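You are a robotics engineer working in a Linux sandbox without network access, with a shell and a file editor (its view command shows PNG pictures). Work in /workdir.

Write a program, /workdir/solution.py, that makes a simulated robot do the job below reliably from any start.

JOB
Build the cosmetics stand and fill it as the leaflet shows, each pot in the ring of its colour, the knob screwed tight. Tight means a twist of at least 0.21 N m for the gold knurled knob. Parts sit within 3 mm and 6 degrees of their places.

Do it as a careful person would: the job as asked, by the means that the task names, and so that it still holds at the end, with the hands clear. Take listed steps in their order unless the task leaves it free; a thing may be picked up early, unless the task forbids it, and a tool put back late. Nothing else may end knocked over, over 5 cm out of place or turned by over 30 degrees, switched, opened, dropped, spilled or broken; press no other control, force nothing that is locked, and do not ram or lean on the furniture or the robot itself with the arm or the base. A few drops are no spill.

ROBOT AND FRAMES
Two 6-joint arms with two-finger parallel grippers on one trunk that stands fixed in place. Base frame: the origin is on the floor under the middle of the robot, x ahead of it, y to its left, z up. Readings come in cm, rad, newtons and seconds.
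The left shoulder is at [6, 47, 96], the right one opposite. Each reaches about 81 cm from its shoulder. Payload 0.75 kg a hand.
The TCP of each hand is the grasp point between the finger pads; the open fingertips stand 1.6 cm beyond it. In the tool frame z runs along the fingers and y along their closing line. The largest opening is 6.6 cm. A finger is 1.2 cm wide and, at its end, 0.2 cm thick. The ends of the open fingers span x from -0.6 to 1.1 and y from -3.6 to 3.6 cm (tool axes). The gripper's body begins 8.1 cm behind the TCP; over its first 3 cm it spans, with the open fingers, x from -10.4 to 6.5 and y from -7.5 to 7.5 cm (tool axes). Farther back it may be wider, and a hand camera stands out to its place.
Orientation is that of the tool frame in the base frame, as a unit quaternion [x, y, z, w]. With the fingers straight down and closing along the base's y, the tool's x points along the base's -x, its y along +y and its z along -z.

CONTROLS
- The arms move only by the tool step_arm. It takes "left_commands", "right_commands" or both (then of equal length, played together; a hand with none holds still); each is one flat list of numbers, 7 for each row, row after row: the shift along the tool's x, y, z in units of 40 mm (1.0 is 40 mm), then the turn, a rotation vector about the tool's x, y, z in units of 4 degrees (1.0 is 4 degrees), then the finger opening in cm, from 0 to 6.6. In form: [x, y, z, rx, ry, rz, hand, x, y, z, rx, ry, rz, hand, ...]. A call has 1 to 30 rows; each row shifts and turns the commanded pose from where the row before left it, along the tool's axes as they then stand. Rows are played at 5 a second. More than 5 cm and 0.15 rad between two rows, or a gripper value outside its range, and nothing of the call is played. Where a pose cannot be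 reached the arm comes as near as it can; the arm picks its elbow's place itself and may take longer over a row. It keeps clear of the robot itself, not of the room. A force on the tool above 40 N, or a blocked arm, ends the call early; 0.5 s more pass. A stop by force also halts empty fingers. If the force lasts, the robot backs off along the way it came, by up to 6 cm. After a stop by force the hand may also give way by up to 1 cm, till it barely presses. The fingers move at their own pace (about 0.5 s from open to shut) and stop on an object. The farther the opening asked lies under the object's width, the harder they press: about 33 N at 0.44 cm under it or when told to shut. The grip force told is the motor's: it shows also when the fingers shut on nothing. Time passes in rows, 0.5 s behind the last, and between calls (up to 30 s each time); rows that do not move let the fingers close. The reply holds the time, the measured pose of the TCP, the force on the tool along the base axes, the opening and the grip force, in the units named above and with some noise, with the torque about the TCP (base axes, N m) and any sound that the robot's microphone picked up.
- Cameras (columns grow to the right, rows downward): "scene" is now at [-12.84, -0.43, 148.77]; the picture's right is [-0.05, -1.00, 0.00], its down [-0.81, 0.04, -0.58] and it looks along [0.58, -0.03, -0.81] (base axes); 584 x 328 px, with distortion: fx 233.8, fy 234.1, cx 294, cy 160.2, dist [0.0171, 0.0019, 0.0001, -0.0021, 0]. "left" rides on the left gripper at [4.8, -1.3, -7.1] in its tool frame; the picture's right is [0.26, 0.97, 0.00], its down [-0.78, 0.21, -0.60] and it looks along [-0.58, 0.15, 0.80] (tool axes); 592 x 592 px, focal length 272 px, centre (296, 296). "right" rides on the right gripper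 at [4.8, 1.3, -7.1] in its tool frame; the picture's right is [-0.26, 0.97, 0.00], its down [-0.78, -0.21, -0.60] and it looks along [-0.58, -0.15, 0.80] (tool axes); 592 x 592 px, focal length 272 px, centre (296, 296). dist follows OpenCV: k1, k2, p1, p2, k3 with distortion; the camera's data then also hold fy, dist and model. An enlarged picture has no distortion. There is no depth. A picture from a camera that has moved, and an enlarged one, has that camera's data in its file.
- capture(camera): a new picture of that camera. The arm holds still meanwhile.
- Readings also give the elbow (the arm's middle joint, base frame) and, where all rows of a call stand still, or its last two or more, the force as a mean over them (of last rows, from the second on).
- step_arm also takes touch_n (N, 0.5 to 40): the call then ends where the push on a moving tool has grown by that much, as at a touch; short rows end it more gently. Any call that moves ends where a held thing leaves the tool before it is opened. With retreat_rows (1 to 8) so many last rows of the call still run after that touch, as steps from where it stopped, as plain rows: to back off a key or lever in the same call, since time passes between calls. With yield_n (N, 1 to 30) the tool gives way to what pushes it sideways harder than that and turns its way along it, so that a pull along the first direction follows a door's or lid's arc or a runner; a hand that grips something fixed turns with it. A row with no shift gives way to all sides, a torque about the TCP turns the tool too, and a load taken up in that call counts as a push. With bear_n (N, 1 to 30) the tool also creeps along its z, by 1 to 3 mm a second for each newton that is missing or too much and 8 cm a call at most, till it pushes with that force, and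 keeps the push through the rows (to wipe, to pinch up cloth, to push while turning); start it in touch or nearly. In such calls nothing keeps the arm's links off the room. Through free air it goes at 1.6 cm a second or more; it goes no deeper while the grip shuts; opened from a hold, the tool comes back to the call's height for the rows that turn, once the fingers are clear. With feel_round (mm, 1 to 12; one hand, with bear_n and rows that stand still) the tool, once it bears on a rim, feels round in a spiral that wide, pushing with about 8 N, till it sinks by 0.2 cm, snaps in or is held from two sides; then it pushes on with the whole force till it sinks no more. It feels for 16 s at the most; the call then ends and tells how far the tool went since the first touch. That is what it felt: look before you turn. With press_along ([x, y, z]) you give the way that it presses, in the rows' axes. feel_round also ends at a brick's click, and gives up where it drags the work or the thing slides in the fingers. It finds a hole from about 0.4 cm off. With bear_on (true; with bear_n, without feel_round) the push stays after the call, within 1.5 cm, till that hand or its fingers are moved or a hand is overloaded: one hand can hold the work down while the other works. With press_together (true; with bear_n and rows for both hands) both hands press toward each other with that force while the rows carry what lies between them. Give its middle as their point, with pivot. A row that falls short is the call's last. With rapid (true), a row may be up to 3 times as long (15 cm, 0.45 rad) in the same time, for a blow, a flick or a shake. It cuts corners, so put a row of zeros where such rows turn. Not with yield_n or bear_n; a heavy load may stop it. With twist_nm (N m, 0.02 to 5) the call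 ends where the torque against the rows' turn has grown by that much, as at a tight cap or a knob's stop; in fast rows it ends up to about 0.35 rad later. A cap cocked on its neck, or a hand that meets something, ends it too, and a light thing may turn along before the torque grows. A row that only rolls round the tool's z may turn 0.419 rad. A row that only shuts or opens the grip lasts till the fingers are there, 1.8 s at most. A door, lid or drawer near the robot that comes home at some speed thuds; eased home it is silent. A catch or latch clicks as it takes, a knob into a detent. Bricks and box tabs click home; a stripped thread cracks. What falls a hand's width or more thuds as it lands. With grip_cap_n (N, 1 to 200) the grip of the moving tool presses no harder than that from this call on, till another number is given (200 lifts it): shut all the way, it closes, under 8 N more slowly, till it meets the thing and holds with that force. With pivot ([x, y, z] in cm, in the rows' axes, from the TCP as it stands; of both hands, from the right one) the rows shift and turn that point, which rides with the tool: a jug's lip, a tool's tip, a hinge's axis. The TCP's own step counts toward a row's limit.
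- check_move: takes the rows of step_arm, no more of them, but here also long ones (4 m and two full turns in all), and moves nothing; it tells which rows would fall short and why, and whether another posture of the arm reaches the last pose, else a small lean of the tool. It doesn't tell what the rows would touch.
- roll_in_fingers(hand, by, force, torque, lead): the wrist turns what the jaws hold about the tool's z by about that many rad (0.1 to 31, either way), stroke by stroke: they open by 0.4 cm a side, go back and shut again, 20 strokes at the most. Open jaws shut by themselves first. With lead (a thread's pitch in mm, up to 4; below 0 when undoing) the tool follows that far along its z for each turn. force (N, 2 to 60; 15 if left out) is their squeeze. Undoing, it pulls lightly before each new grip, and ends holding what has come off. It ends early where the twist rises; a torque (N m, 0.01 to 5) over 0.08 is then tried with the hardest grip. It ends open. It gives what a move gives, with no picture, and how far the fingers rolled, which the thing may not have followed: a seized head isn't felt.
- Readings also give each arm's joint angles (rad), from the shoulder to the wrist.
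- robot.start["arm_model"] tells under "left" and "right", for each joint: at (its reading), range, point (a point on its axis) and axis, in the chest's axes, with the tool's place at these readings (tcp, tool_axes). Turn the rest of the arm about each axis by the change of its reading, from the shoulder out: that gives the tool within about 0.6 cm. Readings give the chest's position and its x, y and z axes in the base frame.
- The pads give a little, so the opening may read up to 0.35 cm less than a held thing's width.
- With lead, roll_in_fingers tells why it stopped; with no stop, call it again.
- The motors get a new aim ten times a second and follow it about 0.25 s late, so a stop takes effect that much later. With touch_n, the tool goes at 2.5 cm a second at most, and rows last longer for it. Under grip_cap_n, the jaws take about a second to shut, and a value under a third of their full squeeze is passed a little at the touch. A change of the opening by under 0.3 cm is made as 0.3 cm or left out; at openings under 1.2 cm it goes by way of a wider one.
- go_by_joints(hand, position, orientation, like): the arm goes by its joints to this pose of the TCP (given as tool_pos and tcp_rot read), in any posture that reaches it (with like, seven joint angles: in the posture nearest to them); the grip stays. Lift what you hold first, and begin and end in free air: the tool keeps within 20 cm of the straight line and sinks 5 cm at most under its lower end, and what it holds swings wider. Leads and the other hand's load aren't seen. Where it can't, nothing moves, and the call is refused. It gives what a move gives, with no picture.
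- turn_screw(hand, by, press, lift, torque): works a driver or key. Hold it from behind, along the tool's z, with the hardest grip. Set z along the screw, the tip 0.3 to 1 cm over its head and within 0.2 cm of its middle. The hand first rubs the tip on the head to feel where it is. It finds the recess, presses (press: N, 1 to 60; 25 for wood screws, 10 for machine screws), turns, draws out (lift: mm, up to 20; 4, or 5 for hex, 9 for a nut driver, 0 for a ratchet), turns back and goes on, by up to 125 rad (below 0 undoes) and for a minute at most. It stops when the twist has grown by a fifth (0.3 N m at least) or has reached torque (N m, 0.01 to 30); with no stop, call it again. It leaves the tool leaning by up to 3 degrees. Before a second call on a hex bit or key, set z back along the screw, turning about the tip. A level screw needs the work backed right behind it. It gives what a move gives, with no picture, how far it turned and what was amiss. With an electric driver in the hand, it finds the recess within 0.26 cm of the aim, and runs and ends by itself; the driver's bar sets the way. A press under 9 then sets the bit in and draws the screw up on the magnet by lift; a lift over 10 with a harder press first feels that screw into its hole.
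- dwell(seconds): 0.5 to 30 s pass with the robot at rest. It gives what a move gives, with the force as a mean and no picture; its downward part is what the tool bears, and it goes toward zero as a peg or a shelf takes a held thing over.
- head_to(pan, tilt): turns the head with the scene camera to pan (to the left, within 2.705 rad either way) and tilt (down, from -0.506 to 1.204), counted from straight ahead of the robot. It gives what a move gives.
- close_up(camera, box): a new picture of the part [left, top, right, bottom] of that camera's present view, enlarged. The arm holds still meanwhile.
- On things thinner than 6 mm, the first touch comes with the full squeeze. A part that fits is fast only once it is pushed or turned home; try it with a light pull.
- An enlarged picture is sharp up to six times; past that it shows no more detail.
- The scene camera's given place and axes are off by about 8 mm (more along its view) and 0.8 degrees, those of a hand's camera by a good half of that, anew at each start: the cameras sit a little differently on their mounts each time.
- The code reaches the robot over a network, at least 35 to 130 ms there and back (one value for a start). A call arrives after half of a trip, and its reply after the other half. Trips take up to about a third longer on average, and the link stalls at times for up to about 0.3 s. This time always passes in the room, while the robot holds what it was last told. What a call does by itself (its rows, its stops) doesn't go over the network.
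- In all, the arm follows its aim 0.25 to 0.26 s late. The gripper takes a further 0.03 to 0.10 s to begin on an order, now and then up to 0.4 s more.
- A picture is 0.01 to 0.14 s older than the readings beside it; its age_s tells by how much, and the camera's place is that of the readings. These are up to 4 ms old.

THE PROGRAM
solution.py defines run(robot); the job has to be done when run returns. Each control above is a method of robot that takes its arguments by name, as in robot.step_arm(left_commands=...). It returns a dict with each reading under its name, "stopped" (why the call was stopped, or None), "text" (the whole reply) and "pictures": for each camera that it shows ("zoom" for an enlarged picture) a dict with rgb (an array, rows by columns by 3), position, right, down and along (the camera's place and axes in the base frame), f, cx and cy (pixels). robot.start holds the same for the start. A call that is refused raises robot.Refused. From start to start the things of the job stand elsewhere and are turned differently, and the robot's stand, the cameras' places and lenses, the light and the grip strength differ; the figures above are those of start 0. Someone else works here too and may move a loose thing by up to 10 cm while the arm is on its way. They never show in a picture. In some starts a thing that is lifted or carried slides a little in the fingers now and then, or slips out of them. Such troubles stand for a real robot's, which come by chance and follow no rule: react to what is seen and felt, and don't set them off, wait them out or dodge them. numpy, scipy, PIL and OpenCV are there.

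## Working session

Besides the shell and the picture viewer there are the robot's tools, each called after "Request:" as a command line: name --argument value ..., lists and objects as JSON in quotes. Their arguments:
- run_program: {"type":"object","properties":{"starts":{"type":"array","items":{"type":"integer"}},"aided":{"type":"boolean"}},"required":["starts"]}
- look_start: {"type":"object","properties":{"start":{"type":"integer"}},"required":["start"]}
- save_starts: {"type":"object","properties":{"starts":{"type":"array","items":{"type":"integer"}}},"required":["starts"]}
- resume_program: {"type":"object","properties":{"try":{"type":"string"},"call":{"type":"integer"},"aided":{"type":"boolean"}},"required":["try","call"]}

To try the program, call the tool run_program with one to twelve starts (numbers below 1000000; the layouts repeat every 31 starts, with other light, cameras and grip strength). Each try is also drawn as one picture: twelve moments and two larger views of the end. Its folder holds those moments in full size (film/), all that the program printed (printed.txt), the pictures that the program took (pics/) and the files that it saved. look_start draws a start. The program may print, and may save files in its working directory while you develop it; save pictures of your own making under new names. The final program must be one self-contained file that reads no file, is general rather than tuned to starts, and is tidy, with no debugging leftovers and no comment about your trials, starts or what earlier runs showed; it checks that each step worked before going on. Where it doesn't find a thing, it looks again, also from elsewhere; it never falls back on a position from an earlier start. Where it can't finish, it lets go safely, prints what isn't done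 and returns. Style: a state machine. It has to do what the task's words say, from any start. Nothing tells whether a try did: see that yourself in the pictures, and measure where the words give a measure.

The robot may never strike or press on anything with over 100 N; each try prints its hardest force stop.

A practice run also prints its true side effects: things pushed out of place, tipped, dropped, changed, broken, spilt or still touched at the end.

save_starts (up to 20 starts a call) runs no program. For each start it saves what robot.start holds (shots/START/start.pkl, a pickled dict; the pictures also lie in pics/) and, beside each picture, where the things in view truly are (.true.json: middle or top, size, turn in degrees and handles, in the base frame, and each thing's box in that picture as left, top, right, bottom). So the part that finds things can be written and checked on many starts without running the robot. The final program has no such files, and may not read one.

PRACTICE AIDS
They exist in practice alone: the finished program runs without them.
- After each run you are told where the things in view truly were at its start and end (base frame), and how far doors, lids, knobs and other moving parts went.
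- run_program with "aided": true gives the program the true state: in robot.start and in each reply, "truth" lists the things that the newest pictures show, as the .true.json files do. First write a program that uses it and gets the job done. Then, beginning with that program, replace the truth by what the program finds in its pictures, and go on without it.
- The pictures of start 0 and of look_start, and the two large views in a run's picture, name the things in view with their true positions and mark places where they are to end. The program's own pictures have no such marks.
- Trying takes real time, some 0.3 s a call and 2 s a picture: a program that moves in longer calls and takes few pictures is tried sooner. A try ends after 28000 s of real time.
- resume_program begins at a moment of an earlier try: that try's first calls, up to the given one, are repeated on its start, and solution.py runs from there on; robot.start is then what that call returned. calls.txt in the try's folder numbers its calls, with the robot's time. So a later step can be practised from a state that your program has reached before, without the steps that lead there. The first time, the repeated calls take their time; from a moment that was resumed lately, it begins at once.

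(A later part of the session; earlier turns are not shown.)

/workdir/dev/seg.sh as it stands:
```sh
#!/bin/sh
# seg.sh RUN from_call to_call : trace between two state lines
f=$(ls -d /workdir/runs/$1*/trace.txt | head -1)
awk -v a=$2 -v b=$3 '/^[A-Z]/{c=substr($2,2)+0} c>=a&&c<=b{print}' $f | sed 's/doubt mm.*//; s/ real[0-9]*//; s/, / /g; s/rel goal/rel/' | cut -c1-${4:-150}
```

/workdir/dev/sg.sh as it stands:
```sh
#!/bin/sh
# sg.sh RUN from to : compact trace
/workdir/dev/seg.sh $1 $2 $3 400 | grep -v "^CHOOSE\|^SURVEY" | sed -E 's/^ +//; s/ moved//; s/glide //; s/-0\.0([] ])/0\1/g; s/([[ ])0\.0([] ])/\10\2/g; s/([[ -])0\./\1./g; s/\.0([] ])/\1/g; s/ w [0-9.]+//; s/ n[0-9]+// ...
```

```bash
cd /workdir && dev/sg.sh 041 979 1171 135 | grep -v "column m"
```

```text
LINE_UP c979 t1450 
fit064 divider m0.78 [.16 .03 -.32] [-.4 2.2 .3] 
fit065 divider m0.64 [-.01 .04 0] [0 0 .5] 
fit066 foot m0.65 [-.01 -.02 .03] [0 -.1 .3] 
settle False 6 [-.12 .05 .05] [.2 0 -.2]
fit068 divider m0.68 [-.02 .01 -.08] [-.4 -.1 .3] 
fit069 divider m0.65 [-.01 .02 0] [-.3 -.1 .5] 
fit070 foot m0.71 [.01 .03 0] [-.1 .1 -.3] 
settle False 6 [.05 .11 -.14] [.1 -.3 .1]
fit072 divider m0.70 [-.02 -.01 -.08] [0 -.1 -.1] 
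fit073 divider m0.67 [0 0 ] [.1 0 ] 
fit074 foot m0.71 [-.01 -.03 -.03] [0 0 0] 
settle True 2 [0 .02 .1] [-.1 -.3 .2]
fit076 divider m0.68 [-.02 -.01 -.07] [-.2 -.1 -.1] 
fit077 divider m0.63 [0 0 0] [-.1 0 0] 
fit078 foot m0.71 [-.02 0 .04] [0 0 ] 
INSERT c1001 t1478 
c1002 [0  -1.93] got [.14 .25 -1.77] F [2 3 4] rel [.1 .17 6.02] [.3 0 .2]
c1003 [0  -.17] got [-.02 .01 -.04] F [1 2 4] rel [.09 .17 5.98] [.2 0 .1]
fit080 divider m0.75 [.02 -.02 -.11] [0 .2 -.3] 
fit081 divider m0.68 [0 -.01 0] [.1 0 -.2] 
fit082 foot m0.64 [-.01 .03 -.01] [-.2 .1 0] 
c1006 [.12 -.09 -3] got [.04 .09 -2.89] F [2 2 5] rel [.17 .22 3.06] [.5 -.4 -.2]
c1007 [.09 -.16 -1.61] got [-.06 .02 -1.77] F [-1 0 5] rel [.12 .27 1.28] [.5 -.2 0]
c1008 [0  -1.23] got [.07 .15 -.36] F [-6 -6 13] rel [.28 .41 .95] [.7 -.9 -.1]
feel c1009 t1499 rel [.38 -.06 .17] [.2 -5.2 1] F [0 0 1]  | stopped in row 2 (right hand): it sank and bears again or is held from two
fit084 divider m0.78 [.15 .04 -.08] [-.7 -.8 .7] 
fit085 divider m0.70 [0 .01 0] [-.5 -.1 .3] 
fit086 foot m0.68 [-.06 -.04 0] [.3 -.1 .6] 
c1012 [0  8.61] got [-.39 -.66 6.8] F [0 0 -8] rel [-.23 -.59 6.92] [-1.4 -3.2 .5]
c1013 [0  1.81] got [.36 -.1 1.9] F [1 0 -7] rel [.1 -.78 8.83] [-1.3 -3.4 .4]
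LINE_UP c1013 t1505 
fit088 divider m0.81 [.17 -.03 -.31] [.2 2 -.5] 
fit089 divider m0.72 [-.01 .03 0] [.2 .1 .4] 
fit090 foot FAILED [0  0] [0  0] 
TROUBLE the stand is not where it was
RECOVER c1015 t1505 
c1018 [0 .8 1.18] got [.25 .5 1.43] F [-2 -5 -5] rel [.56 -.27 10.59] [-.8 -4 .3]
REPLAN c1025 t1514 
CARRY c1025 t1514 
LINE_UP c1026 t1520 
fit091 divider m0.69 [.01 0 -.46] [-1 2.2 -.1] 
fit092 foot m0.55 [.04 -.01 0] [.5 -.4 1.4] 
settle True 5 [-.06 .01 .01] [.2 -.3 -.3]
fit094 divider m0.65 [.03 0 -.03] [0 .1 0] 
fit095 divider m0.64 [0 0 ] [0  0] 
fit096 foot m0.58 [.01 0 .04] [-.2 0 -1.5] 
settle True 3 [.01 .02 -.09] [-.3 .3 -.2]
fit098 divider m0.69 [.03 0 -.03] [0 .2 0] 
fit099 divider m0.67 [0 0 ] [0  0] 
fit100 foot m0.62 [0 -.01 -.02] [-.3 .1 0] 
INSERT c1040 t1538 
c1041 [0  -1.71] got [-.06 .09 -1.63] F [0 1 4] rel [-.13 .11 5.93] [.7 -.6 .2]
fit102 divider m0.72 [.05 0 -.05] [0 .3 -.1] 
fit103 divider m0.70 [0 0 0] [0  0] 
fit104 foot m0.64 [-.03 .03 -.01] [-.2 .3 .1] 
c1044 [.25 0 -3] got [.02 .13 -2.96] F [-1 -1 4] rel [-.07 .21 2.93] [.6 -.8 .3]
c1045 [0  -1.49] got [.06 .08 -1.45] F [0 1 3] rel [.02 .29 1.49] [.7 -.9 .3]
c1046 [0  -1.43] got [.06 .11 -.75] F [-6 -8 11] rel [.17 .37 .76] [.6 -1.5 .3]
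c1047 [0  -.71] got [.04 .17 0] F [-11 -13 17] rel [.3 .53 .78] [.6 -2 .6]
feel c1048 t1567 rel [.31 .56 .76] [1 -2 1.5] F [5 11 6]  | stops so far: 5 the hardest at 40 N
c1049 [0  8.04] got [-.1 -1.86 5.12] F [0  -8] rel [-.54 -1.46 5.76] [-.9 .9 .2]
c1050 [0  2.93] got [.11 -.02 2.84] F [0 1 -7] rel [-.45 -1.51 8.6] [-.9 .9 .1]
LINE_UP c1050 t1572 
fit106 divider m0.82 [.21 -.05 -.23] [-.2 4.5 -.7] 
fit107 foot m0.66 [-.2 -.02 .05] [.2 0 1.1] 
REPLAN c1052 t1572 
CARRY c1052 t1572 
LINE_UP c1053 t1575 
fit109 divider m0.83 [.02 -.03 -.08] [0 1.2 -.6] 
fit110 divider m0.82 [.01 -.02 0] [.1 0 -.4] 
fit111 foot m0.68 [.03 .01 .02] [0  .2] 
settle False 6 [.09 .06 -.24] [.3 -.1 0]
fit113 divider m0.79 [.02 .01 -.03] [-.2 .4 .1] 
fit114 divider m0.79 [0 .01 0] [-.1 0 .2] 
fit115 foot m0.63 [-.03 0 -.03] [0 -.1 -.2] 
settle False 6 [.12 -.01 -.14] [-.2 -.3 -.1]
fit117 divider m0.79 [.02 -.01 -.03] [0 .4 -.1] 
fit118 divider m0.79 [0 0 0] [0 0 0] 
fit119 foot m0.62 [.02 .01 .01] [-.1 0 0] 
INSERT c1071 t1598 
c1072 [0  -1.71] got [-.12 .2 -1.48] F [0 1 5] rel [-.26 .26 6.1] [.4 -.1 .2]
c1073 [0  -.25] got [0 .02 -.29] F [1 3 4] rel [-.27 .28 5.81] [.5 0 .2]
fit121 divider m0.78 [.03 0 -.04] [0 .6 -.1] 
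fit122 divider m0.78 [0 0 ] [0 0 0] 
fit123 foot m0.59 [-.09 .02 -.05] [-.2 .6 .3] 
c1076 [.31 -.11 -3] got [-.08 .29 -2.87] F [-2 1 6] rel [-.16 .59 2.92] [.7 -.8 -.1]
c1077 [0  -1.48] got [-.06 -.01 -1.77] F [-4 -3 5] rel [-.23 .58 1.14] [.5 -.5 0]
c1078 [0  -1.1] got [.04 .17 -.34] F [-7 -6 12] rel [-.06 .74 .84] [.4 -1.3 .3]
c1079 [0  -.79] got [.11 .18 -.01] F [-12 -13 17] rel [.15 .89 .86] [.4 -1.9 .6]
feel c1080 t1629 rel [.1 .99 .76] [1.4 -2.1 2.7] F [8 11 5]  | stops so far: 5 the hardest at 40 N
c1081 [0  8.04] got [-.65 -1.37 4.84] F [1 1 -8] rel [-1.26 -.44 5.45] [-1 1 1.4]
c1082 [0  3.2] got [.2 0 3.24] F [2 1 -7] rel [-1.1 -.52 8.7] [-1.2 .9 1.2]
TROUBLE the divider does not go in
RECOVER c1082 t1634 
c1085 [.72 .61 1.29] got [.7 .49 1.75] F [-2 -4 -4] rel [-.24 -.18 10.6] [-.8 .5 1.2]
REPLAN c1092 t1641 
CARRY c1092 t1641 
SET_DOWN c1093 t1646 
fit125 divider m0.82 [-.03 -.02 -.2] [-.3 2.8 .1] 
settle True 2 [-.06 -.13 -.13] [-.1 -.2 -.1]
c1098 [0  -.97] got [.17 .05 -.44] F [-12 -12 10] 
c1099 [0  -.54] got [.06 -.03 -.48] F [-8 -8 8] 
RELEASE c1099 t1654 
grip 2 -> 1.98 0 tool [0 -.28 -.49]
c1101 [-5.05 .06 5.55] got [-5.19 .16 3.93] F [12 12 -7] 
fit126 divider m0.80 [.14 -.08 -.05] [-.1 -.6 -.3] 
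PICK c1110 t1662 divider r50 cost 5.8 from [65.5 -11.1 74.9] lean 0
fit127 divider m0.70 [-.1 .04 -.06] [.1 -.8 .1] 
settle True 2 [.04 .03 .02] [-.1 .3 .1]
c1115 [2.01 -.06 -1.63] got [1.98 .11 -1.64] F [-12 -11 4] 
c1116 [.49 -.18 -.37] got [.47 -.06 -.31] F [-13 -11 5] 
c1117 [.25 -.12 -.25] got [.35 -.21 -.3] F [-11 -10 6] 
grip 0 -> .28 32.9 tool [.07 .01 -.05]
c1119 [0  4.6] got [-.13 -.18 2.85] F [14 12 -8] rel [14.69 -12.79 1.66] [-.8 .2 -9.4]
c1120 [0  1.75] got [.05 -.03 1.88] F [14 14 -7] rel [14.72 -12.85 3.54] [-.9 .3 -9.6]
CARRY c1120 t1679 
LINE_UP c1121 t1682 
fit128 divider m0.82 [.25 0 -.07] [.4 -.2 -.3] 
fit129 divider m0.74 [0 -.01 0] [.1 0 -.5] 
fit130 foot m0.57 [-.02 .1 .14] [-.2 0 -.4] 
settle True 6 [0 0 -.11] [.1 0 -.2]
fit132 divider m0.73 [.02 .01 .02] [0  .2] 
fit133 divider m0.72 [0 .01 0] [0 0 .2] 
fit134 foot FAILED [0 0 0] [0  0] 
TROUBLE the stand is not where it was
RECOVER c1131 t1694 
c1134 [.04 -.16 2.7] got [-.24 -.4 .68] F [3 6 -6] rel [-.58 -.54 8.09] [-1.7 1.2 .5]
REPLAN c1141 t1705 
CARRY c1141 t1705 
LINE_UP c1142 t1710 
fit135 divider m0.85 [.24 .01 0] [.3 -.6 .2] 
fit136 divider m0.73 [0 -.01 0] [.1 0 -.2] 
fit137 foot m0.63 [-.01 -.04 .01] [0 0 .1] 
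settle True 4 [.05 .02 -.06] [-.1 -.2 -.2]
fit139 divider m0.71 [.03 .01 .03] [0 0 .3] 
fit140 divider m0.70 [0 .01 0] [0 0 .2] 
fit141 foot m0.55 [-.07 .05 0] [0 .4 1.3] 
INSERT c1150 t1719 
c1151 [0  -1.77] got [-.01 0 -1.66] F [0 3 3] rel [-.15 .07 5.97] [.2 -.3 -1.3]
fit143 divider m0.75 [.16 .01 .04] [.3 .2 .2] 
fit144 divider m0.64 [0 0 0] [.1 0 -.1] 
fit145 foot m0.57 [-.02 -.01 -.07] [0 .9 -.1] 
c1154 [.24 -.07 -3] got [-.01 .07 -3.3] F [-4 -5 4] rel [-.15 .13 2.65] [-.2 -.9 -1.1]
c1155 [0  -1.21] got [.01 -.04 -1.25] F [-4 -6 4] rel [-.12 .08 1.41] [-.3 -.9 -1.3]
c1156 [0  -1.36] got [.21 .05 -.81] F [-7 -12 9] rel [.17 .1 .63] [-.2 -1.6 -1.1]
c1157 [0  -.58] got [.09 .1 0] F [-8 -11 13] rel [.31 .22 .65] [.1 -2 -1.1]
feel c1158 t1743 rel [.08 -.37 -.25] [-.2 -3.9 -.5] F [-2 -2 1]  | stopped in row 2 (right hand): it sank and bears again or is held fr
fit147 divider m0.80 [.13 .02 .01] [-.3 -.1 .5] 
fit148 divider m0.76 [0 0 0] [-.2 0 .2] 
fit149 foot m0.64 [-.1 -.32 0] [.5 -1.3 .4] 
RELEASE c1160 t1743 
grip 2 -> 1.98 .1 tool [-.06 .03 -.05]
c1162 [-5.3 -.83 5.2] got [-5.05 -1.02 4.48] F [7 12 -7] 
fit151 foot m0.62 [-.06 .03 .04] [.1 .1 .3] 
fit152 divider m0.90 [.27 .03 -.1] [.1 -.7 -.9] 
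fit153 divider m0.78 [-.03 -.02 -.02] [-.3 0 -1.5] 
PICK c1171 t1755 tray l42 cost 5.6 from [73.3 36.9 74.9] lean 7
END c1171 t1755
```

```bash
cd /workdir; ls; wc -l src/*.py; cat dev/opt.py; ls runs | tail -20
```

```text
build.sh
dev
mont.py
pics
rp.sh
runs
shots
solution.py
src
start0
v
   118 src/a_geom.py
   130 src/b_shape.py
   295 src/c_parts.py
   244 src/d_vision.py
   312 src/e_arm.py
   336 src/f_world.py
    58 src/g_cal.py
   408 src/h_plan.py
   648 src/i_job.py
  2549 total
OPT=dict(resume='/workdir/runs/038_start41/snap/0715_LINE_UP.pk', stop=lambda j,s: s.name=='PICK' and j.thing.kind is TRAY)
030_start0
031_start0
032_start0
033_start0
034_start0
035_start0
036_start0
037_start1
037_start2
037_start3
037_start4
038_start33
038_start34
038_start35
038_start40
038_start41
038_start46
039_start41
040_start41
041_start41
```

```bash
cd /workdir; cat src/i_job.py
```

```text
# ------------------------------------------------------------------ the job

class State(Enum):
    STOW = auto()
    LOCATE = auto()
    CALIBRATE = auto()
    SURVEY = auto()
    SEARCH = auto()
    CHOOSE = auto()
    HAUL = auto()
    PUSH = auto()
    PICK = auto()
    CARRY = auto()
    LINE_UP = auto()
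    INSERT = auto()
    REPLAN = auto()
    SET_DOWN = auto()
    SCREW = auto()
    TIGHTEN = auto()
    RELEASE = auto()
    RECOVER = auto()
    GIVE_UP = auto()
    FINISH = auto()


class Job:
    """The state machine: each state is the method of its name, and returns the next state."""

    SEEN = 0.45           # the least share of a thing's edges that a picture has to show
    TIGHT = 0.21          # the twist in N m that the knob has to take
    PATIENCE = 12         # troubles and moves that may pass with no part getting onto the stand
    SEARCH_ORDER = [TRAY, DISH, DIVIDER, *POTS, LIPSTICK, COLUMN, SPACER, WASHER, KNOB]

    def __init__(self, robot):
        self.robot, self.world = robot, World()
        self.arms = [Arm(robot, side, robot.start["chest position"]) for side in ("left", "right")]
        self.head = None
        self.calibrated = False
        self.move = None          # the move that is under way
        self.hold = None          # the pose of its thing in the tool's frame, while it is held
        self.way_out = None       # a tool pose straight toward which the working arm gets clear
        self.attempts = 0         # how often the held part has stuck
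        self.failed = None        # the state in which the last trouble came
        self.setbacks = 0

    def run(self, state=State.STOW):
        while state:
            if self.setbacks > self.PATIENCE + 5:
                state = State.GIVE_UP
            try:
                state = getattr(self, state.name.lower())()
            except Trouble as trouble:
                print(f"{state.name.lower()}: {trouble}")
                self.failed, self.setbacks = state, self.setbacks + 1
                state = None if state is State.GIVE_UP else State.RECOVER
        missing = Counter(thing.kind.name for thing in self.world.loose)
        print("not done: " + ", ".join(f"{count} x {name}" for name, count in missing.items()) if missing else "done")

    @property
    def planner(self):
        return Planner(self.world, self.arms)

    @property
    def arm(self):
        return self.move.pick.arm

    @property
    def thing(self):
        return self.move.thing

    @property
    def held(self):
        """The pose of the thing in the hand."""
        return self.arm.pose @ self.hold

    def go(self, arm, posture):
        """Takes an arm, with what it holds, on a free way to a posture."""
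        if self.hold is not None and arm is self.arm:
            route = self.planner.route(arm, arm.joints, posture, arm.width, self.thing, self.hold)
        else:
            route = self.planner.route(arm, arm.joints, posture, max(arm.opening, arm.width))
        if not route:
            raise Trouble(f"there is no free way for the {arm.side} arm")
        arm.travel(route)

    def park(self, keep=None):
        for arm in self.arms:
            if arm is not keep and np.abs(arm.joints - arm.park).max() > 0.15:
                self.go(arm, arm.park)

    # ---- getting to know the place

    def stow(self):
        for arm in self.arms:
            arm.stow()
            arm.find_mount()
        return State.LOCATE

    def overview(self):
        corners = np.array(list(product((19, 80), (-56, 60), (74, 82))))
        return self.head.look(corners, 3, 2)

    def locate(self):
        self.head = Head(self.robot, pan=0.1 * (0, 1, -1)[self.setbacks % 3])
        world, view = self.world, self.overview()
        world.foot.pose, world.mat = None, find_mat(view)
        if world.mat is None:
            raise Trouble("the mat is not to be seen")
        foot = Finder(world, view).find(world.foot, self.SEEN)
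        if foot is None:
            raise Trouble("the stand's foot is not to be seen")
        world.foot.pose = upright(foot, MAT)
        fit = Fitter([view], world.stand(), middle=UP * 2).find(world.foot.pose, spread(1.5, 1.0, 1.0, 2), 5)
        self.head.correction = world.foot.pose @ inverse(fit.pose)
        view.pose = self.head.correction @ view.pose
        guess = upright(self.head.correction @ world.mat, MAT)
        world.mat = Fitter([view], [(World.MAT_SHAPE, np.eye(4))]).find(guess, spread(1, 0, 0, 2)).pose
        world.rings = Finder(world, view).ring_colours()
        return State.CALIBRATE

    def calibrate(self):
        world = self.world
        for arm in self.arms:
            calibration, solids = Calibration(arm, world.foot.pose), world.solids()

            def is_free(q):
                balls = arm.bulk(q, Arm.OPEN)
                return (balls[:-6, 2] - balls[:-6, 3]).min() > 100 and world.clearance(balls + (0, 0, 0, 2), solids) > 2.5

            postures = calibration.viewpoints(is_free, 11)
            wanted, spare = postures[:7], postures[7:]
            while wanted:
                q = wanted.pop(np.argmin([np.abs(p - arm.joints).max() for p in wanted]))
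                direct = all(is_free(p) for p in np.linspace(arm.joints, q, 9)[1:-1])
                arm.travel([q] if direct else [arm.park, q])
                whole, screens = arm.look(), [arm.screen()]
                doubt = spread(2, 1.5, 3.5) if len(calibration.sightings) < 3 else spread(1, 1, 2)
                fit = Fitter([whole], world.stand(), screens, UP * 2).find(world.foot.pose, doubt, 5)
                near = arm.look(apply(fit.pose, FOOT.outline[FOOT.outline[:, 2] < 11]), 0.5)
                fit = Fitter([whole, near], world.stand(), screens, UP * 2).refine(fit.pose, fit.pose, spread(1, 1, 3))
                if fit.match > 0.55:
                    calibration.add(near, fit.pose)
                if not wanted and spare and calibration.agreeing() < 6:
                    wanted.append(spare.pop(0))
            arm.travel([arm.park])
            if calibration.agreeing() < 4:
                raise Trouble(f"the {arm.side} hand's views of the foot do not agree")
        self.calibrated = True
        return State.SURVEY

    def survey(self):
        """Checks in a picture of the table that all is where it was, and looks for what is not."""
        world = self.world
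        self.park()
        finder = Finder(world, self.overview(), mirages=world.mirages)
        stand = finder.stand(self.SEEN)
        if stand is None:
            raise Trouble("the stand is not to be seen")
        strays, moved = world.strays, stand @ inverse(world.foot.pose)
        world.foot.pose = stand
        for thing in world.loose:
            if self.holds(thing):
                thing.pose = self.held
            elif thing in strays:
                thing.pose = moved @ thing.pose
            elif thing.pose is not None:
                thing.pose = finder.confirm(thing, self.SEEN)
        self.find_missing(finder)
        if self.hold is not None:
            return State.REPLAN
        if not world.due() or self.setbacks > self.PATIENCE:
            return State.FINISH
        return State.CHOOSE if self.ready() else State.SEARCH

    def holds(self, thing):
        return self.hold is not None and thing is self.thing

    def ready(self):
        """The parts that are due and whose places are known; those astray on the stand come first."""
        known = [thing for thing in self.world.due() if thing.pose is not None]
        return [thing for thing in known if thing in self.world.strays] or known

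    def find_missing(self, finder):
        for thing in sorted(self.world.loose, key=lambda t: self.SEARCH_ORDER.index(t.kind)):
            if thing.pose is None:
                thing.pose = finder.find(thing, self.SEEN)

    def search(self):
        """Looks over the table with the hands' cameras till a part that is due shows."""
        for radius, arm in product((27, 47), self.arms):
            self.park(arm)
            for waist in np.array([-0.2, -0.65, -1.05]) * arm.hand:
                tool = arm.base @ spin(waist) @ pose(rot_y(np.pi - 0.3), (radius, 0, 8))
                if self.planner.route(arm, arm.joints, arm.posture(tool), Arm.OPEN):
                    arm.opening = Arm.OPEN
                    self.go(arm, arm.posture(tool))
                    self.find_missing(Finder(self.world, arm.look(), [arm.screen()]))
                    if self.ready():
                        return State.CHOOSE
        self.setbacks += 3
        raise Trouble(f"the {self.world.due()[0].kind.name} is not to be seen")

    def doubt(self, thing):
        """Forgets where a part was seen."""
        self.world.mirages.append((thing.kind, thing.pose))
        thing.pose = None

    # ---- one move

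    def choose(self):
        things = self.ready()
        self.move = self.planner.next_move(things)
        if not self.move:
            for thing in things:
                self.doubt(thing)
            raise Trouble(f"there is no way to move the {things[0].kind.name}")
        self.setbacks += not self.move.onto_stand
        self.attempts = 0
        self.park(self.arm)
        if self.thing is not self.world.foot:
            return State.PICK
        return State.PUSH if self.move.pick.grip in PUSHES else State.HAUL

    def sight_stand(self, arm, views, doubt):
        """Puts the stand's pose right by what a hand's camera shows."""
        world = self.world
        others = world.screens([world.foot]) + [arm.screen()]
        fitter = Fitter(views, world.stand(), others, UP * 2)
        fit = fitter.find(world.foot.pose, doubt)
        if fit.count > 60:
            if fit.match < Finder.SURE:
                fit = best_of([fit, fitter.find(world.foot.pose, np.maximum(doubt, spread(0.8, 0.3, 1.2, 5)), 5)])
            if fit.match < self.SEEN + 0.1:
                raise Trouble("the stand is not where it was")
            world.foot.pose = fit.pose
        return fit

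    def sight(self, arm, views, thing, doubt):
        """A part's pose, near the known one, by what a hand's camera shows."""
        others = self.world.screens([thing]) + [arm.screen()]
        return Fitter(views, [(thing.kind.shape, np.eye(4))], others, thing.kind.middle).find(thing.pose, doubt)

    def approach(self, visit):
        arm = visit.arm
        arm.opening = visit.opening
        self.go(arm, arm.posture(visit.near))
        self.way_out = visit.near

    def reach(self, visit):
        """Takes the hand from its way in to the thing."""
        arm, tool, way = visit.arm, visit.tool, -unit(visit.back)
        arm.settle(np.eye(4), shift(*way * -3.5) @ tool, (0.2, 0.12, 0.3), way, rounds=4)
        for short, step in ((0.9, 1.0), (0.3, 0.35), (0.0, 0.35)):
            left = (tool - arm.pose)[:3, 3]
            if left @ way > short + 0.1:
                arm.glide(left - way * short, step=step)
        if apart(arm.pose, tool)[0] > 0.45:
            raise Trouble(f"the hand does not get to the {self.thing.kind.name}")

    def grasp(self, visit):
        arm = visit.arm
        self.reach(visit)
        arm.grip(0.0, grip_cap_n=self.thing.kind.squeeze)
        if not max(-0.45, Arm.EMPTY - visit.grip.width) < arm.width - visit.grip.width < 0.3:
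            raise Trouble(f"the {self.thing.kind.name} is not well in the hand")
        self.hold = inverse(arm.pose) @ visit.place
        self.hold[1, 3] = inverse(visit.grip.tool)[1, 3]

    @property
    def has_slipped(self):
        return self.arm.width < max(Arm.EMPTY, 0.3 * self.move.pick.grip.width)

    def check_grip(self):
        if self.has_slipped:
            raise Trouble(f"the {self.thing.kind.name} has slipped out")

    def let_go(self, visit):
        arm = visit.arm
        arm.grip(visit.opening)
        self.hold, self.way_out = None, shift(*visit.back) @ arm.pose
        arm.glide(UP * Arm.SLACK * 0.7, visit.back)
        self.way_out = None

    def approach_stand(self):
        """Takes the hand near the stand, and returns the move's starting place in the foot's frame."""
        visit, foot = self.move.pick, self.world.foot
        known = inverse(foot.pose) @ visit.place
        self.approach(visit)
        self.sight_stand(self.arm, [self.arm.look()], spread(0.5, 0.1, 0.3, 2))
        visit.place = foot.pose @ known
        return known

    def push(self):
        """Slides the stand over the mat, with the shut fingers against its rim."""
        move, arm, foot = self.move, self.arm, self.world.foot
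        self.approach_stand()
        arm.grip(0.0)
        self.reach(move.pick)
        start, way = foot.pose, (move.put.place - move.pick.place)[:3, 3] * (1, 1, 0)
        try:
            for tool in line(move.pick.tool, way + unit(way), 1.5)[1:]:
                arm.glide((tool - arm.pose)[:3, 3], step=0.5)
                if apart(arm.pose, tool)[0] > 3.5:
                    raise Trouble("the stand does not slide")
        finally:
            foot.pose = shift(*(arm.pose - move.pick.tool)[:3, 3] * (1, 1, 0)) @ start
            arm.draw(-unit(way) * 1.5)
            self.way_out = None
            arm.draw(move.put.back)
        with suppress(Trouble):
            self.sight_stand(arm, [arm.look()], spread(1.5, 0.1, 0.3, 10))
        return State.SURVEY

    def haul(self):
        """Lifts the stand a little by its post, and sets it down elsewhere."""
        move, arm, foot = self.move, self.arm, self.world.foot
        known = self.approach_stand()
        self.grasp(move.pick)
        gripped = arm.pose
        arm.draw(UP * move.pick.rise, step=0.7)
        self.check_grip()
        foot.pose = move.put.place @ inverse(known)
        arm.steer(shift(*(arm.pose - gripped)[:3, 3]) @ move.put.place @ inverse(self.hold), step=0.8)
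        self.bring_down(gripped[2, 3])
        foot.pose = upright(self.held @ inverse(known), MAT)
        self.let_go(move.put)
        with suppress(Trouble):
            self.sight_stand(arm, [arm.look()], spread(1.0, 0.1, 0.3, 8))
        return State.SURVEY

    def bring_down(self, height):
        """Lowers the hand to a height, or till its load stands."""
        arm = self.arm
        arm.glide(-UP * (0.5 * Arm.SLACK + max(arm.pose[2, 3] - height - 0.5, 0)), step=0.5)
        for _ in range(8):
            before = arm.pose[2, 3]
            if before < height + 0.1:
                return
            arm.glide(-UP * 0.4, step=0.3)
            if before - arm.pose[2, 3] < 0.15 and before < height + 0.8:
                return

    def pick(self):
        visit, arm, thing = self.move.pick, self.arm, self.thing
        known, lying = inverse(thing.pose) @ visit.place, lean_of(thing.pose) > 1
        self.approach(visit)
        view = arm.look(apply(thing.pose, thing.kind.outline), 2.0)
        fit = self.sight(arm, [view], thing, spread(0.6, 0.1 if thing.kind is DIVIDER else 0.4, 2,
                                                    5 if thing.kind.folds or lying else 0))
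        if fit.match < self.SEEN:
            self.doubt(thing)
            thing.pose = Finder(self.world, arm.look(), [arm.screen()]).find(thing, self.SEEN + 0.1)
            if thing.pose is None:
                raise Trouble(f"the {thing.kind.name} is not where it was")
            self.way_out, self.setbacks = None, self.setbacks + 1
            return State.CHOOSE
        distance, angle = apart(thing.pose, fit.pose)
        thing.pose = fit.pose
        if distance > 1.2 or angle > 9 * DEG:
            self.way_out, self.setbacks = None, self.setbacks + 1
            return State.CHOOSE
        visit.place = thing.pose @ known
        self.grasp(visit)
        self.way_out = shift(z=visit.rise) @ arm.pose
        if thing.kind is KNOB and self.move.onto_stand and apart(self.held, self.goal())[0] < 1.2:
            return State.SCREW
        arm.draw(UP * visit.rise)
        self.way_out = None
        self.check_grip()
        return State.CARRY

    def carry(self):
        self.go(self.arm, self.arm.posture(self.move.put.above))
        self.way_out = self.move.put.above
        self.check_grip()
        return State.LINE_UP if self.move.onto_stand else State.SET_DOWN

    def sight_held(self, views, doubt):
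        """The pose of the part in the hand; it may have slid far between the fingers."""
        arm, thing = self.arm, self.thing
        thing.pose = self.held
        fit = self.sight(arm, views, thing, spread(doubt, doubt, 12 * doubt))
        if fit.match < self.SEEN + 0.13:
            for x, z, turn in product((-0.8, 0, 0.8), (-0.8, 0, 0.8, 1.6), (-0.25, 0, 0.25)):
                thing.pose = arm.pose @ shift(x, 0, z + 0.8) @ pose(rot_y(turn)) @ shift(z=-0.8) @ self.hold
                other = self.sight(arm, views, thing, spread(0.25, 0.25, 4))
                if other.match > fit.match + 0.05 and other.count > 0.5 * fit.count:
                    fit = other
        thing.pose = self.held
        if fit.match < self.SEEN:
            raise Trouble(f"the {thing.kind.name} is not to be seen in the hand")
        distance, angle = apart(thing.pose @ shift(z=3), fit.pose @ shift(z=3))
        if thing.kind is DIVIDER and distance < 0.45 and angle < 2.5 * DEG:
            # Seen edge-on, it shows small moves only across its plane.
            across = np.kron(np.eye(2), arm.pose[:3, :3]) @ np.diag([0, 0.1, 0, 1.2 * DEG, 0, 1.2 * DEG])
            fit = self.sight(arm, views, thing, across)
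        return fit.pose

    def measure(self, doubt):
        """Finds how the part lies in the hand, and where the stand is."""
        arm, thing = self.arm, self.thing
        points = apply(self.held, thing.kind.outline)
        views = [arm.look(), arm.look(np.r_[points, points - UP * 2], 0.5)]
        thing.pose = self.sight_held(views, doubt)
        self.hold = inverse(arm.pose) @ thing.pose
        if self.move.onto_stand:
            self.sight_stand(arm, views, spread(2 * doubt, 0.1, 0.2, 12 * doubt))
            for host in self.world.parts:
                if (host.kind, thing.kind) in ((COLUMN, DIVIDER), (TRAY, LIPSTICK)):
                    self.sight_seat(arm, views, host, host.seat, spread(0.05, 0, 0, 1))

    def sight_seat(self, arm, views, thing, seat, doubt):
        """Puts a part on the stand, as near to a seat as the views show it."""
        foot = self.world.foot.pose
        thing.seat, thing.pose = None, foot @ seat
        fit = self.sight(arm, views, thing, doubt)
        found = inverse(foot) @ fit.pose if fit.match > self.SEEN else seat
        thing.seat = upright(found, seat[2, 3])
        return fit

    def seat(self):
        """The seat that the held part is to take, in the foot's frame."""
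        wanted = inverse(self.world.foot.pose) @ self.move.put.place
        return min(self.world.seats(self.thing.kind), key=lambda seat: apart(seat, wanted)[0])

    def goal(self):
        """The pose that the held part is to take."""
        place = self.world.foot.pose @ self.seat() if self.move.onto_stand else self.move.put.place
        return self.thing.kind.turned_like(place, self.held)

    def height(self):
        """How far the held part is over its goal."""
        return (self.held - self.goal())[2, 3]

    def lead(self, guide):
        """A frame in the held part where it enters a guide, and that frame's goal."""
        goal = self.goal()
        frame = inverse(goal) @ self.world.foot.pose @ self.seat() @ shift(guide.x) if guide.x else np.eye(4)
        return frame, goal @ frame @ shift(guide.room)

    def lower(self, height, step, guide=None):
        """Takes the held part down to a height over its goal, in line with a guide, and tells whether it gets there."""
        lag = 0.0
        while self.height() > height + 0.1 and lag < 0.75:
            before, aside = self.height(), 0.0
            down = min(before - height + 0.05, 3.0)
            if guide and down > 1.5:
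                frame, goal = self.lead(guide)
                aside = (goal - self.held @ frame)[:3, 3] * (0.7, 0.7, 0)
            self.arm.glide(aside - UP * down, step=step)
            lag += 0.95 * down - (before - self.height())
        return self.height() < height + 0.2

    def sink(self, height, step, guide=None):
        """Lowers the held part likewise; where it catches, the hand feels round for the way on."""
        while not self.lower(height, step, guide):
            caught = self.height()
            self.arm.feel(3, 4)
            if self.height() > caught - 0.15:
                return False
        return True

    def hover(self):
        """A frame in the held part, and its place over the first guide.

        A touch from below springs the hand outward and forward, so the place lies a little the other way.
        """
        arm, kind = self.arm, self.thing.kind
        frame, goal = self.lead(kind.guides[0])
        spring = (0.04 * unit((arm.pose - arm.base)[:3, 3]) + 0.1 * arm.pose[:3, 2]) * (1, 1, 0)
        return frame, shift(*UP * (kind.depth + 0.7) - spring) @ goal

    def line_up(self):
        """Holds the part squarely over its first guide, unless it has come to lie otherwise in the hand."""
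        play = self.thing.kind.play
        self.measure(0.3)
        for room in (1.4, 1.9, 1.9):
            distance, angle = apart(self.hold, inverse(self.move.put.grip.tool))
            if distance > 0.6 or angle > 5 * DEG:
                return State.REPLAN
            frame, place = self.hover()
            self.arm.settle(self.hold @ frame, place, play)
            self.measure(0.1)
            frame, place = self.hover()
            miss = inverse(place) @ self.held @ frame
            if norm(miss[:3, 3] / play) < room and lean_of(miss) < 1.5 * DEG:
                break
        return State.INSERT

    def enter(self, guide):
        """Lowers the held part into a guide, and tells whether it is seen in it."""
        kind = self.thing.kind
        top = guide.top - kind.level
        inside = max(top - 1.1, kind.drop + 0.1)
        if not ((guide is kind.guides[0] or self.sink(top + 0.4, 1.0, guide)) and self.sink(inside, 0.3)):
            return False
        self.measure(0.15)
        ends = apply(inverse(self.goal()) @ self.held, [(other.x, 0, 0) for other in kind.guides])
        return self.height() < inside + 0.3 and np.abs(ends[:, 1]).max() < 0.4 and apart(self.held, self.goal())[1] < 4 * DEG

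    def insert(self):
        """Takes the part through its guides to its seat; where it sticks, it is drawn out for another attempt."""
        kind = self.thing.kind
        if all(map(self.enter, kind.guides)) and self.sink(kind.drop + 0.5, 1.0, kind.guides[-1]) and self.sink(kind.drop, 0.3):
            return State.SCREW if kind is KNOB else State.RELEASE
        self.arm.draw(UP * max(kind.depth + 1.2 - self.height(), 1.0))
        self.check_grip()
        self.attempts += 1
        if self.attempts % 3 == 0:
            raise Trouble(f"the {kind.name} does not go in")
        return State.LINE_UP

    def replan(self):
        """Finds a goal for the part as it lies in the hand: its seat, or else a place on the mat."""
        move, self.way_out = self.move, None
        self.thing.pose = self.held
        grip = Grip(inverse(self.hold), move.pick.grip.width, 0.0)
        may_seat = self.thing.failures[move.pick.grip] < 2 and self.setbacks <= self.PATIENCE
        self.move = self.planner.from_hand(move, grip, may_seat) or move
        if self.move is move:
            raise Trouble(f"there is no place for the {self.thing.kind.name}")
        return State.CARRY

    def set_down(self):
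        with suppress(Trouble):
            self.measure(0.3)
        self.arm.settle(self.hold, shift(z=1.0) @ self.goal(), (0.5, 0.5, 0.4), rounds=3)
        self.lower(-0.05, 0.4)
        return State.RELEASE

    def regrip(self, angle):
        """Lets the knob go, turns the wrist back to an angle, sees how high the knob is and grips it again."""
        arm, knob, grip = self.arm, self.thing, self.move.put.grip
        height = self.height()
        knob.pose, self.hold = self.held, None
        arm.grip(Arm.OPEN)
        arm.roll(angle)
        views = [arm.look(), arm.look(apply(knob.pose, KNOB.outline), 1.5)]
        self.sight_stand(arm, views, spread(0.3, 0.1, 0.2, 2))
        knob.pose = self.world.foot.pose @ shift(z=KNOB.level + height)
        fit = self.sight(arm, views, knob, spread(0.03, 0.15))
        if fit.match < self.SEEN + 0.1:
            fit = best_of([fit, self.sight(arm, views, knob, spread(0.2, 0.3, 2, 0))])
        if fit.match < self.SEEN:
            raise Trouble("the knob is not to be seen on the post")
        knob.pose = fit.pose
        off = (knob.pose @ grip.tool - arm.pose)[:3, 3]
        if norm(off) > 1.4:
            raise Trouble("the hand has left the knob's middle")
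        if norm(off[:2]) > 0.25:
            arm.settle(np.eye(4), shift(*off) @ arm.pose, (0.15, 0.15, 0.25), rounds=3)
        elif abs(off[2]) > 0.2:
            arm.glide(UP * off[2], step=0.3)
        self.hold = inverse(arm.pose) @ knob.pose
        arm.grip(0.0)
        self.check_grip()

    def screw(self):
        """Turns the knob down by one stroke of the wrist: pressed on till the thread has it, slowly near its seat."""
        arm, before, seated = self.arm, self.height(), False
        if before > KNOB.drop - 0.15:
            arm.roll(Arm.STROKE, 0.25, twist_nm=0.2, bear_n=4)
            arm.glide(UP * 0.5 * Arm.SLACK)
        elif before > 0.2:
            arm.roll(Arm.STROKE, twist_nm=0.2)
        else:
            seated = not arm.roll(Arm.STROKE, 0.09, twist_nm=0.12)
        self.regrip(0.0 if seated else -Arm.STROKE)
        self.setbacks += before - self.height() < 0.02
        return State.TIGHTEN if seated else State.SCREW

    def tighten(self):
        """Turns the seated knob on in small steps, till two readings show that it is well over tight."""
        twists = [0.0]
        for angle in np.arange(1, 26) * 0.04:
            self.arm.roll(angle, 0.021)
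            twists = sorted([*twists, self.arm.twist])
            if twists[-2] > 1.5 * self.TIGHT:
                break
        if twists[-2] < 1.2 * self.TIGHT:
            raise Trouble("the knob does not get tight")
        return State.RELEASE

    def release(self):
        """Lets the part go, and looks whether it stays where it should."""
        arm, thing, onto_stand = self.arm, self.thing, self.move.onto_stand
        seat, thing.pose = onto_stand and self.seat(), self.goal()
        self.let_go(self.move.put)
        views = [arm.look(), arm.look(apply(thing.pose, thing.kind.outline), 1.0)]
        if onto_stand:
            self.sight_stand(arm, views, spread(0.3, 0.1, 0.2, 1.5))
        yaw = 4 * bool(thing.kind.folds)
        loose = self.sight(arm, views, thing, spread(0.3, 0.3, 3, yaw))
        if onto_stand:
            fit = self.sight_seat(arm, views, thing, seat, spread(0.15, 0.04, 0.5, yaw))
            distance, angle = apart(seat, thing.seat)
            if fit.match > max(self.SEEN, 0.78 * loose.match) and distance < 0.27 and angle < 5 * DEG:
                thing.seat, self.setbacks = thing.seat if thing.kind in (COLUMN, TRAY) else seat, 0
                return State.SURVEY
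        thing.seat, thing.pose = None, loose.pose if loose.match > self.SEEN else None
        if onto_stand or thing.pose is None:
            raise Trouble(f"the {thing.kind.name} is not in its place")
        return State.SURVEY

    # ---- when a step has not worked

    def recover(self):
        """Gets the working hand clear, with the part if it still has it."""
        for arm in self.arms:
            arm.call("dwell", seconds=0.5)
        if not self.calibrated:
            return State.STOW
        if self.failed in (State.HAUL, State.PUSH, State.PICK, State.CARRY, State.LINE_UP, State.INSERT, State.RELEASE):
            self.thing.failures[self.move.pick.grip] += 1
        if self.hold is not None and self.thing is self.world.foot:
            self.bring_down((self.world.foot.pose @ self.move.pick.grip.tool)[2, 3])
            self.let_go(self.move.put)
        elif self.hold is not None and self.failed in (State.SCREW, State.TIGHTEN):
            self.thing.pose, self.hold = self.held, None
        elif self.hold is not None and self.has_slipped:
            if self.failed is State.INSERT:
                return State.RELEASE
            self.hold = self.thing.pose = None
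        if self.way_out is not None:
            way_out, self.way_out = self.way_out, None
            if self.hold is None:
                self.arm.grip(self.move.pick.opening)
            self.arm.glide((way_out - self.arm.pose)[:3, 3] + UP * Arm.SLACK, step=1.0)
        return State.SURVEY

    def give_up(self):
        """Lets what is still in a hand down till it stands, before the hand opens."""
        if self.hold is not None:
            with suppress(Trouble):
                self.arm.glide(UP * (TABLE - self.arm.pose[2, 3]), touch_n=6)
            self.arm.grip(min(self.arm.width + 1.5, Arm.OPEN))
            self.hold = None
            self.arm.glide(UP * 15)
        self.park()

    def finish(self):
        self.park()


def run(robot):
    Job(robot).run()
```

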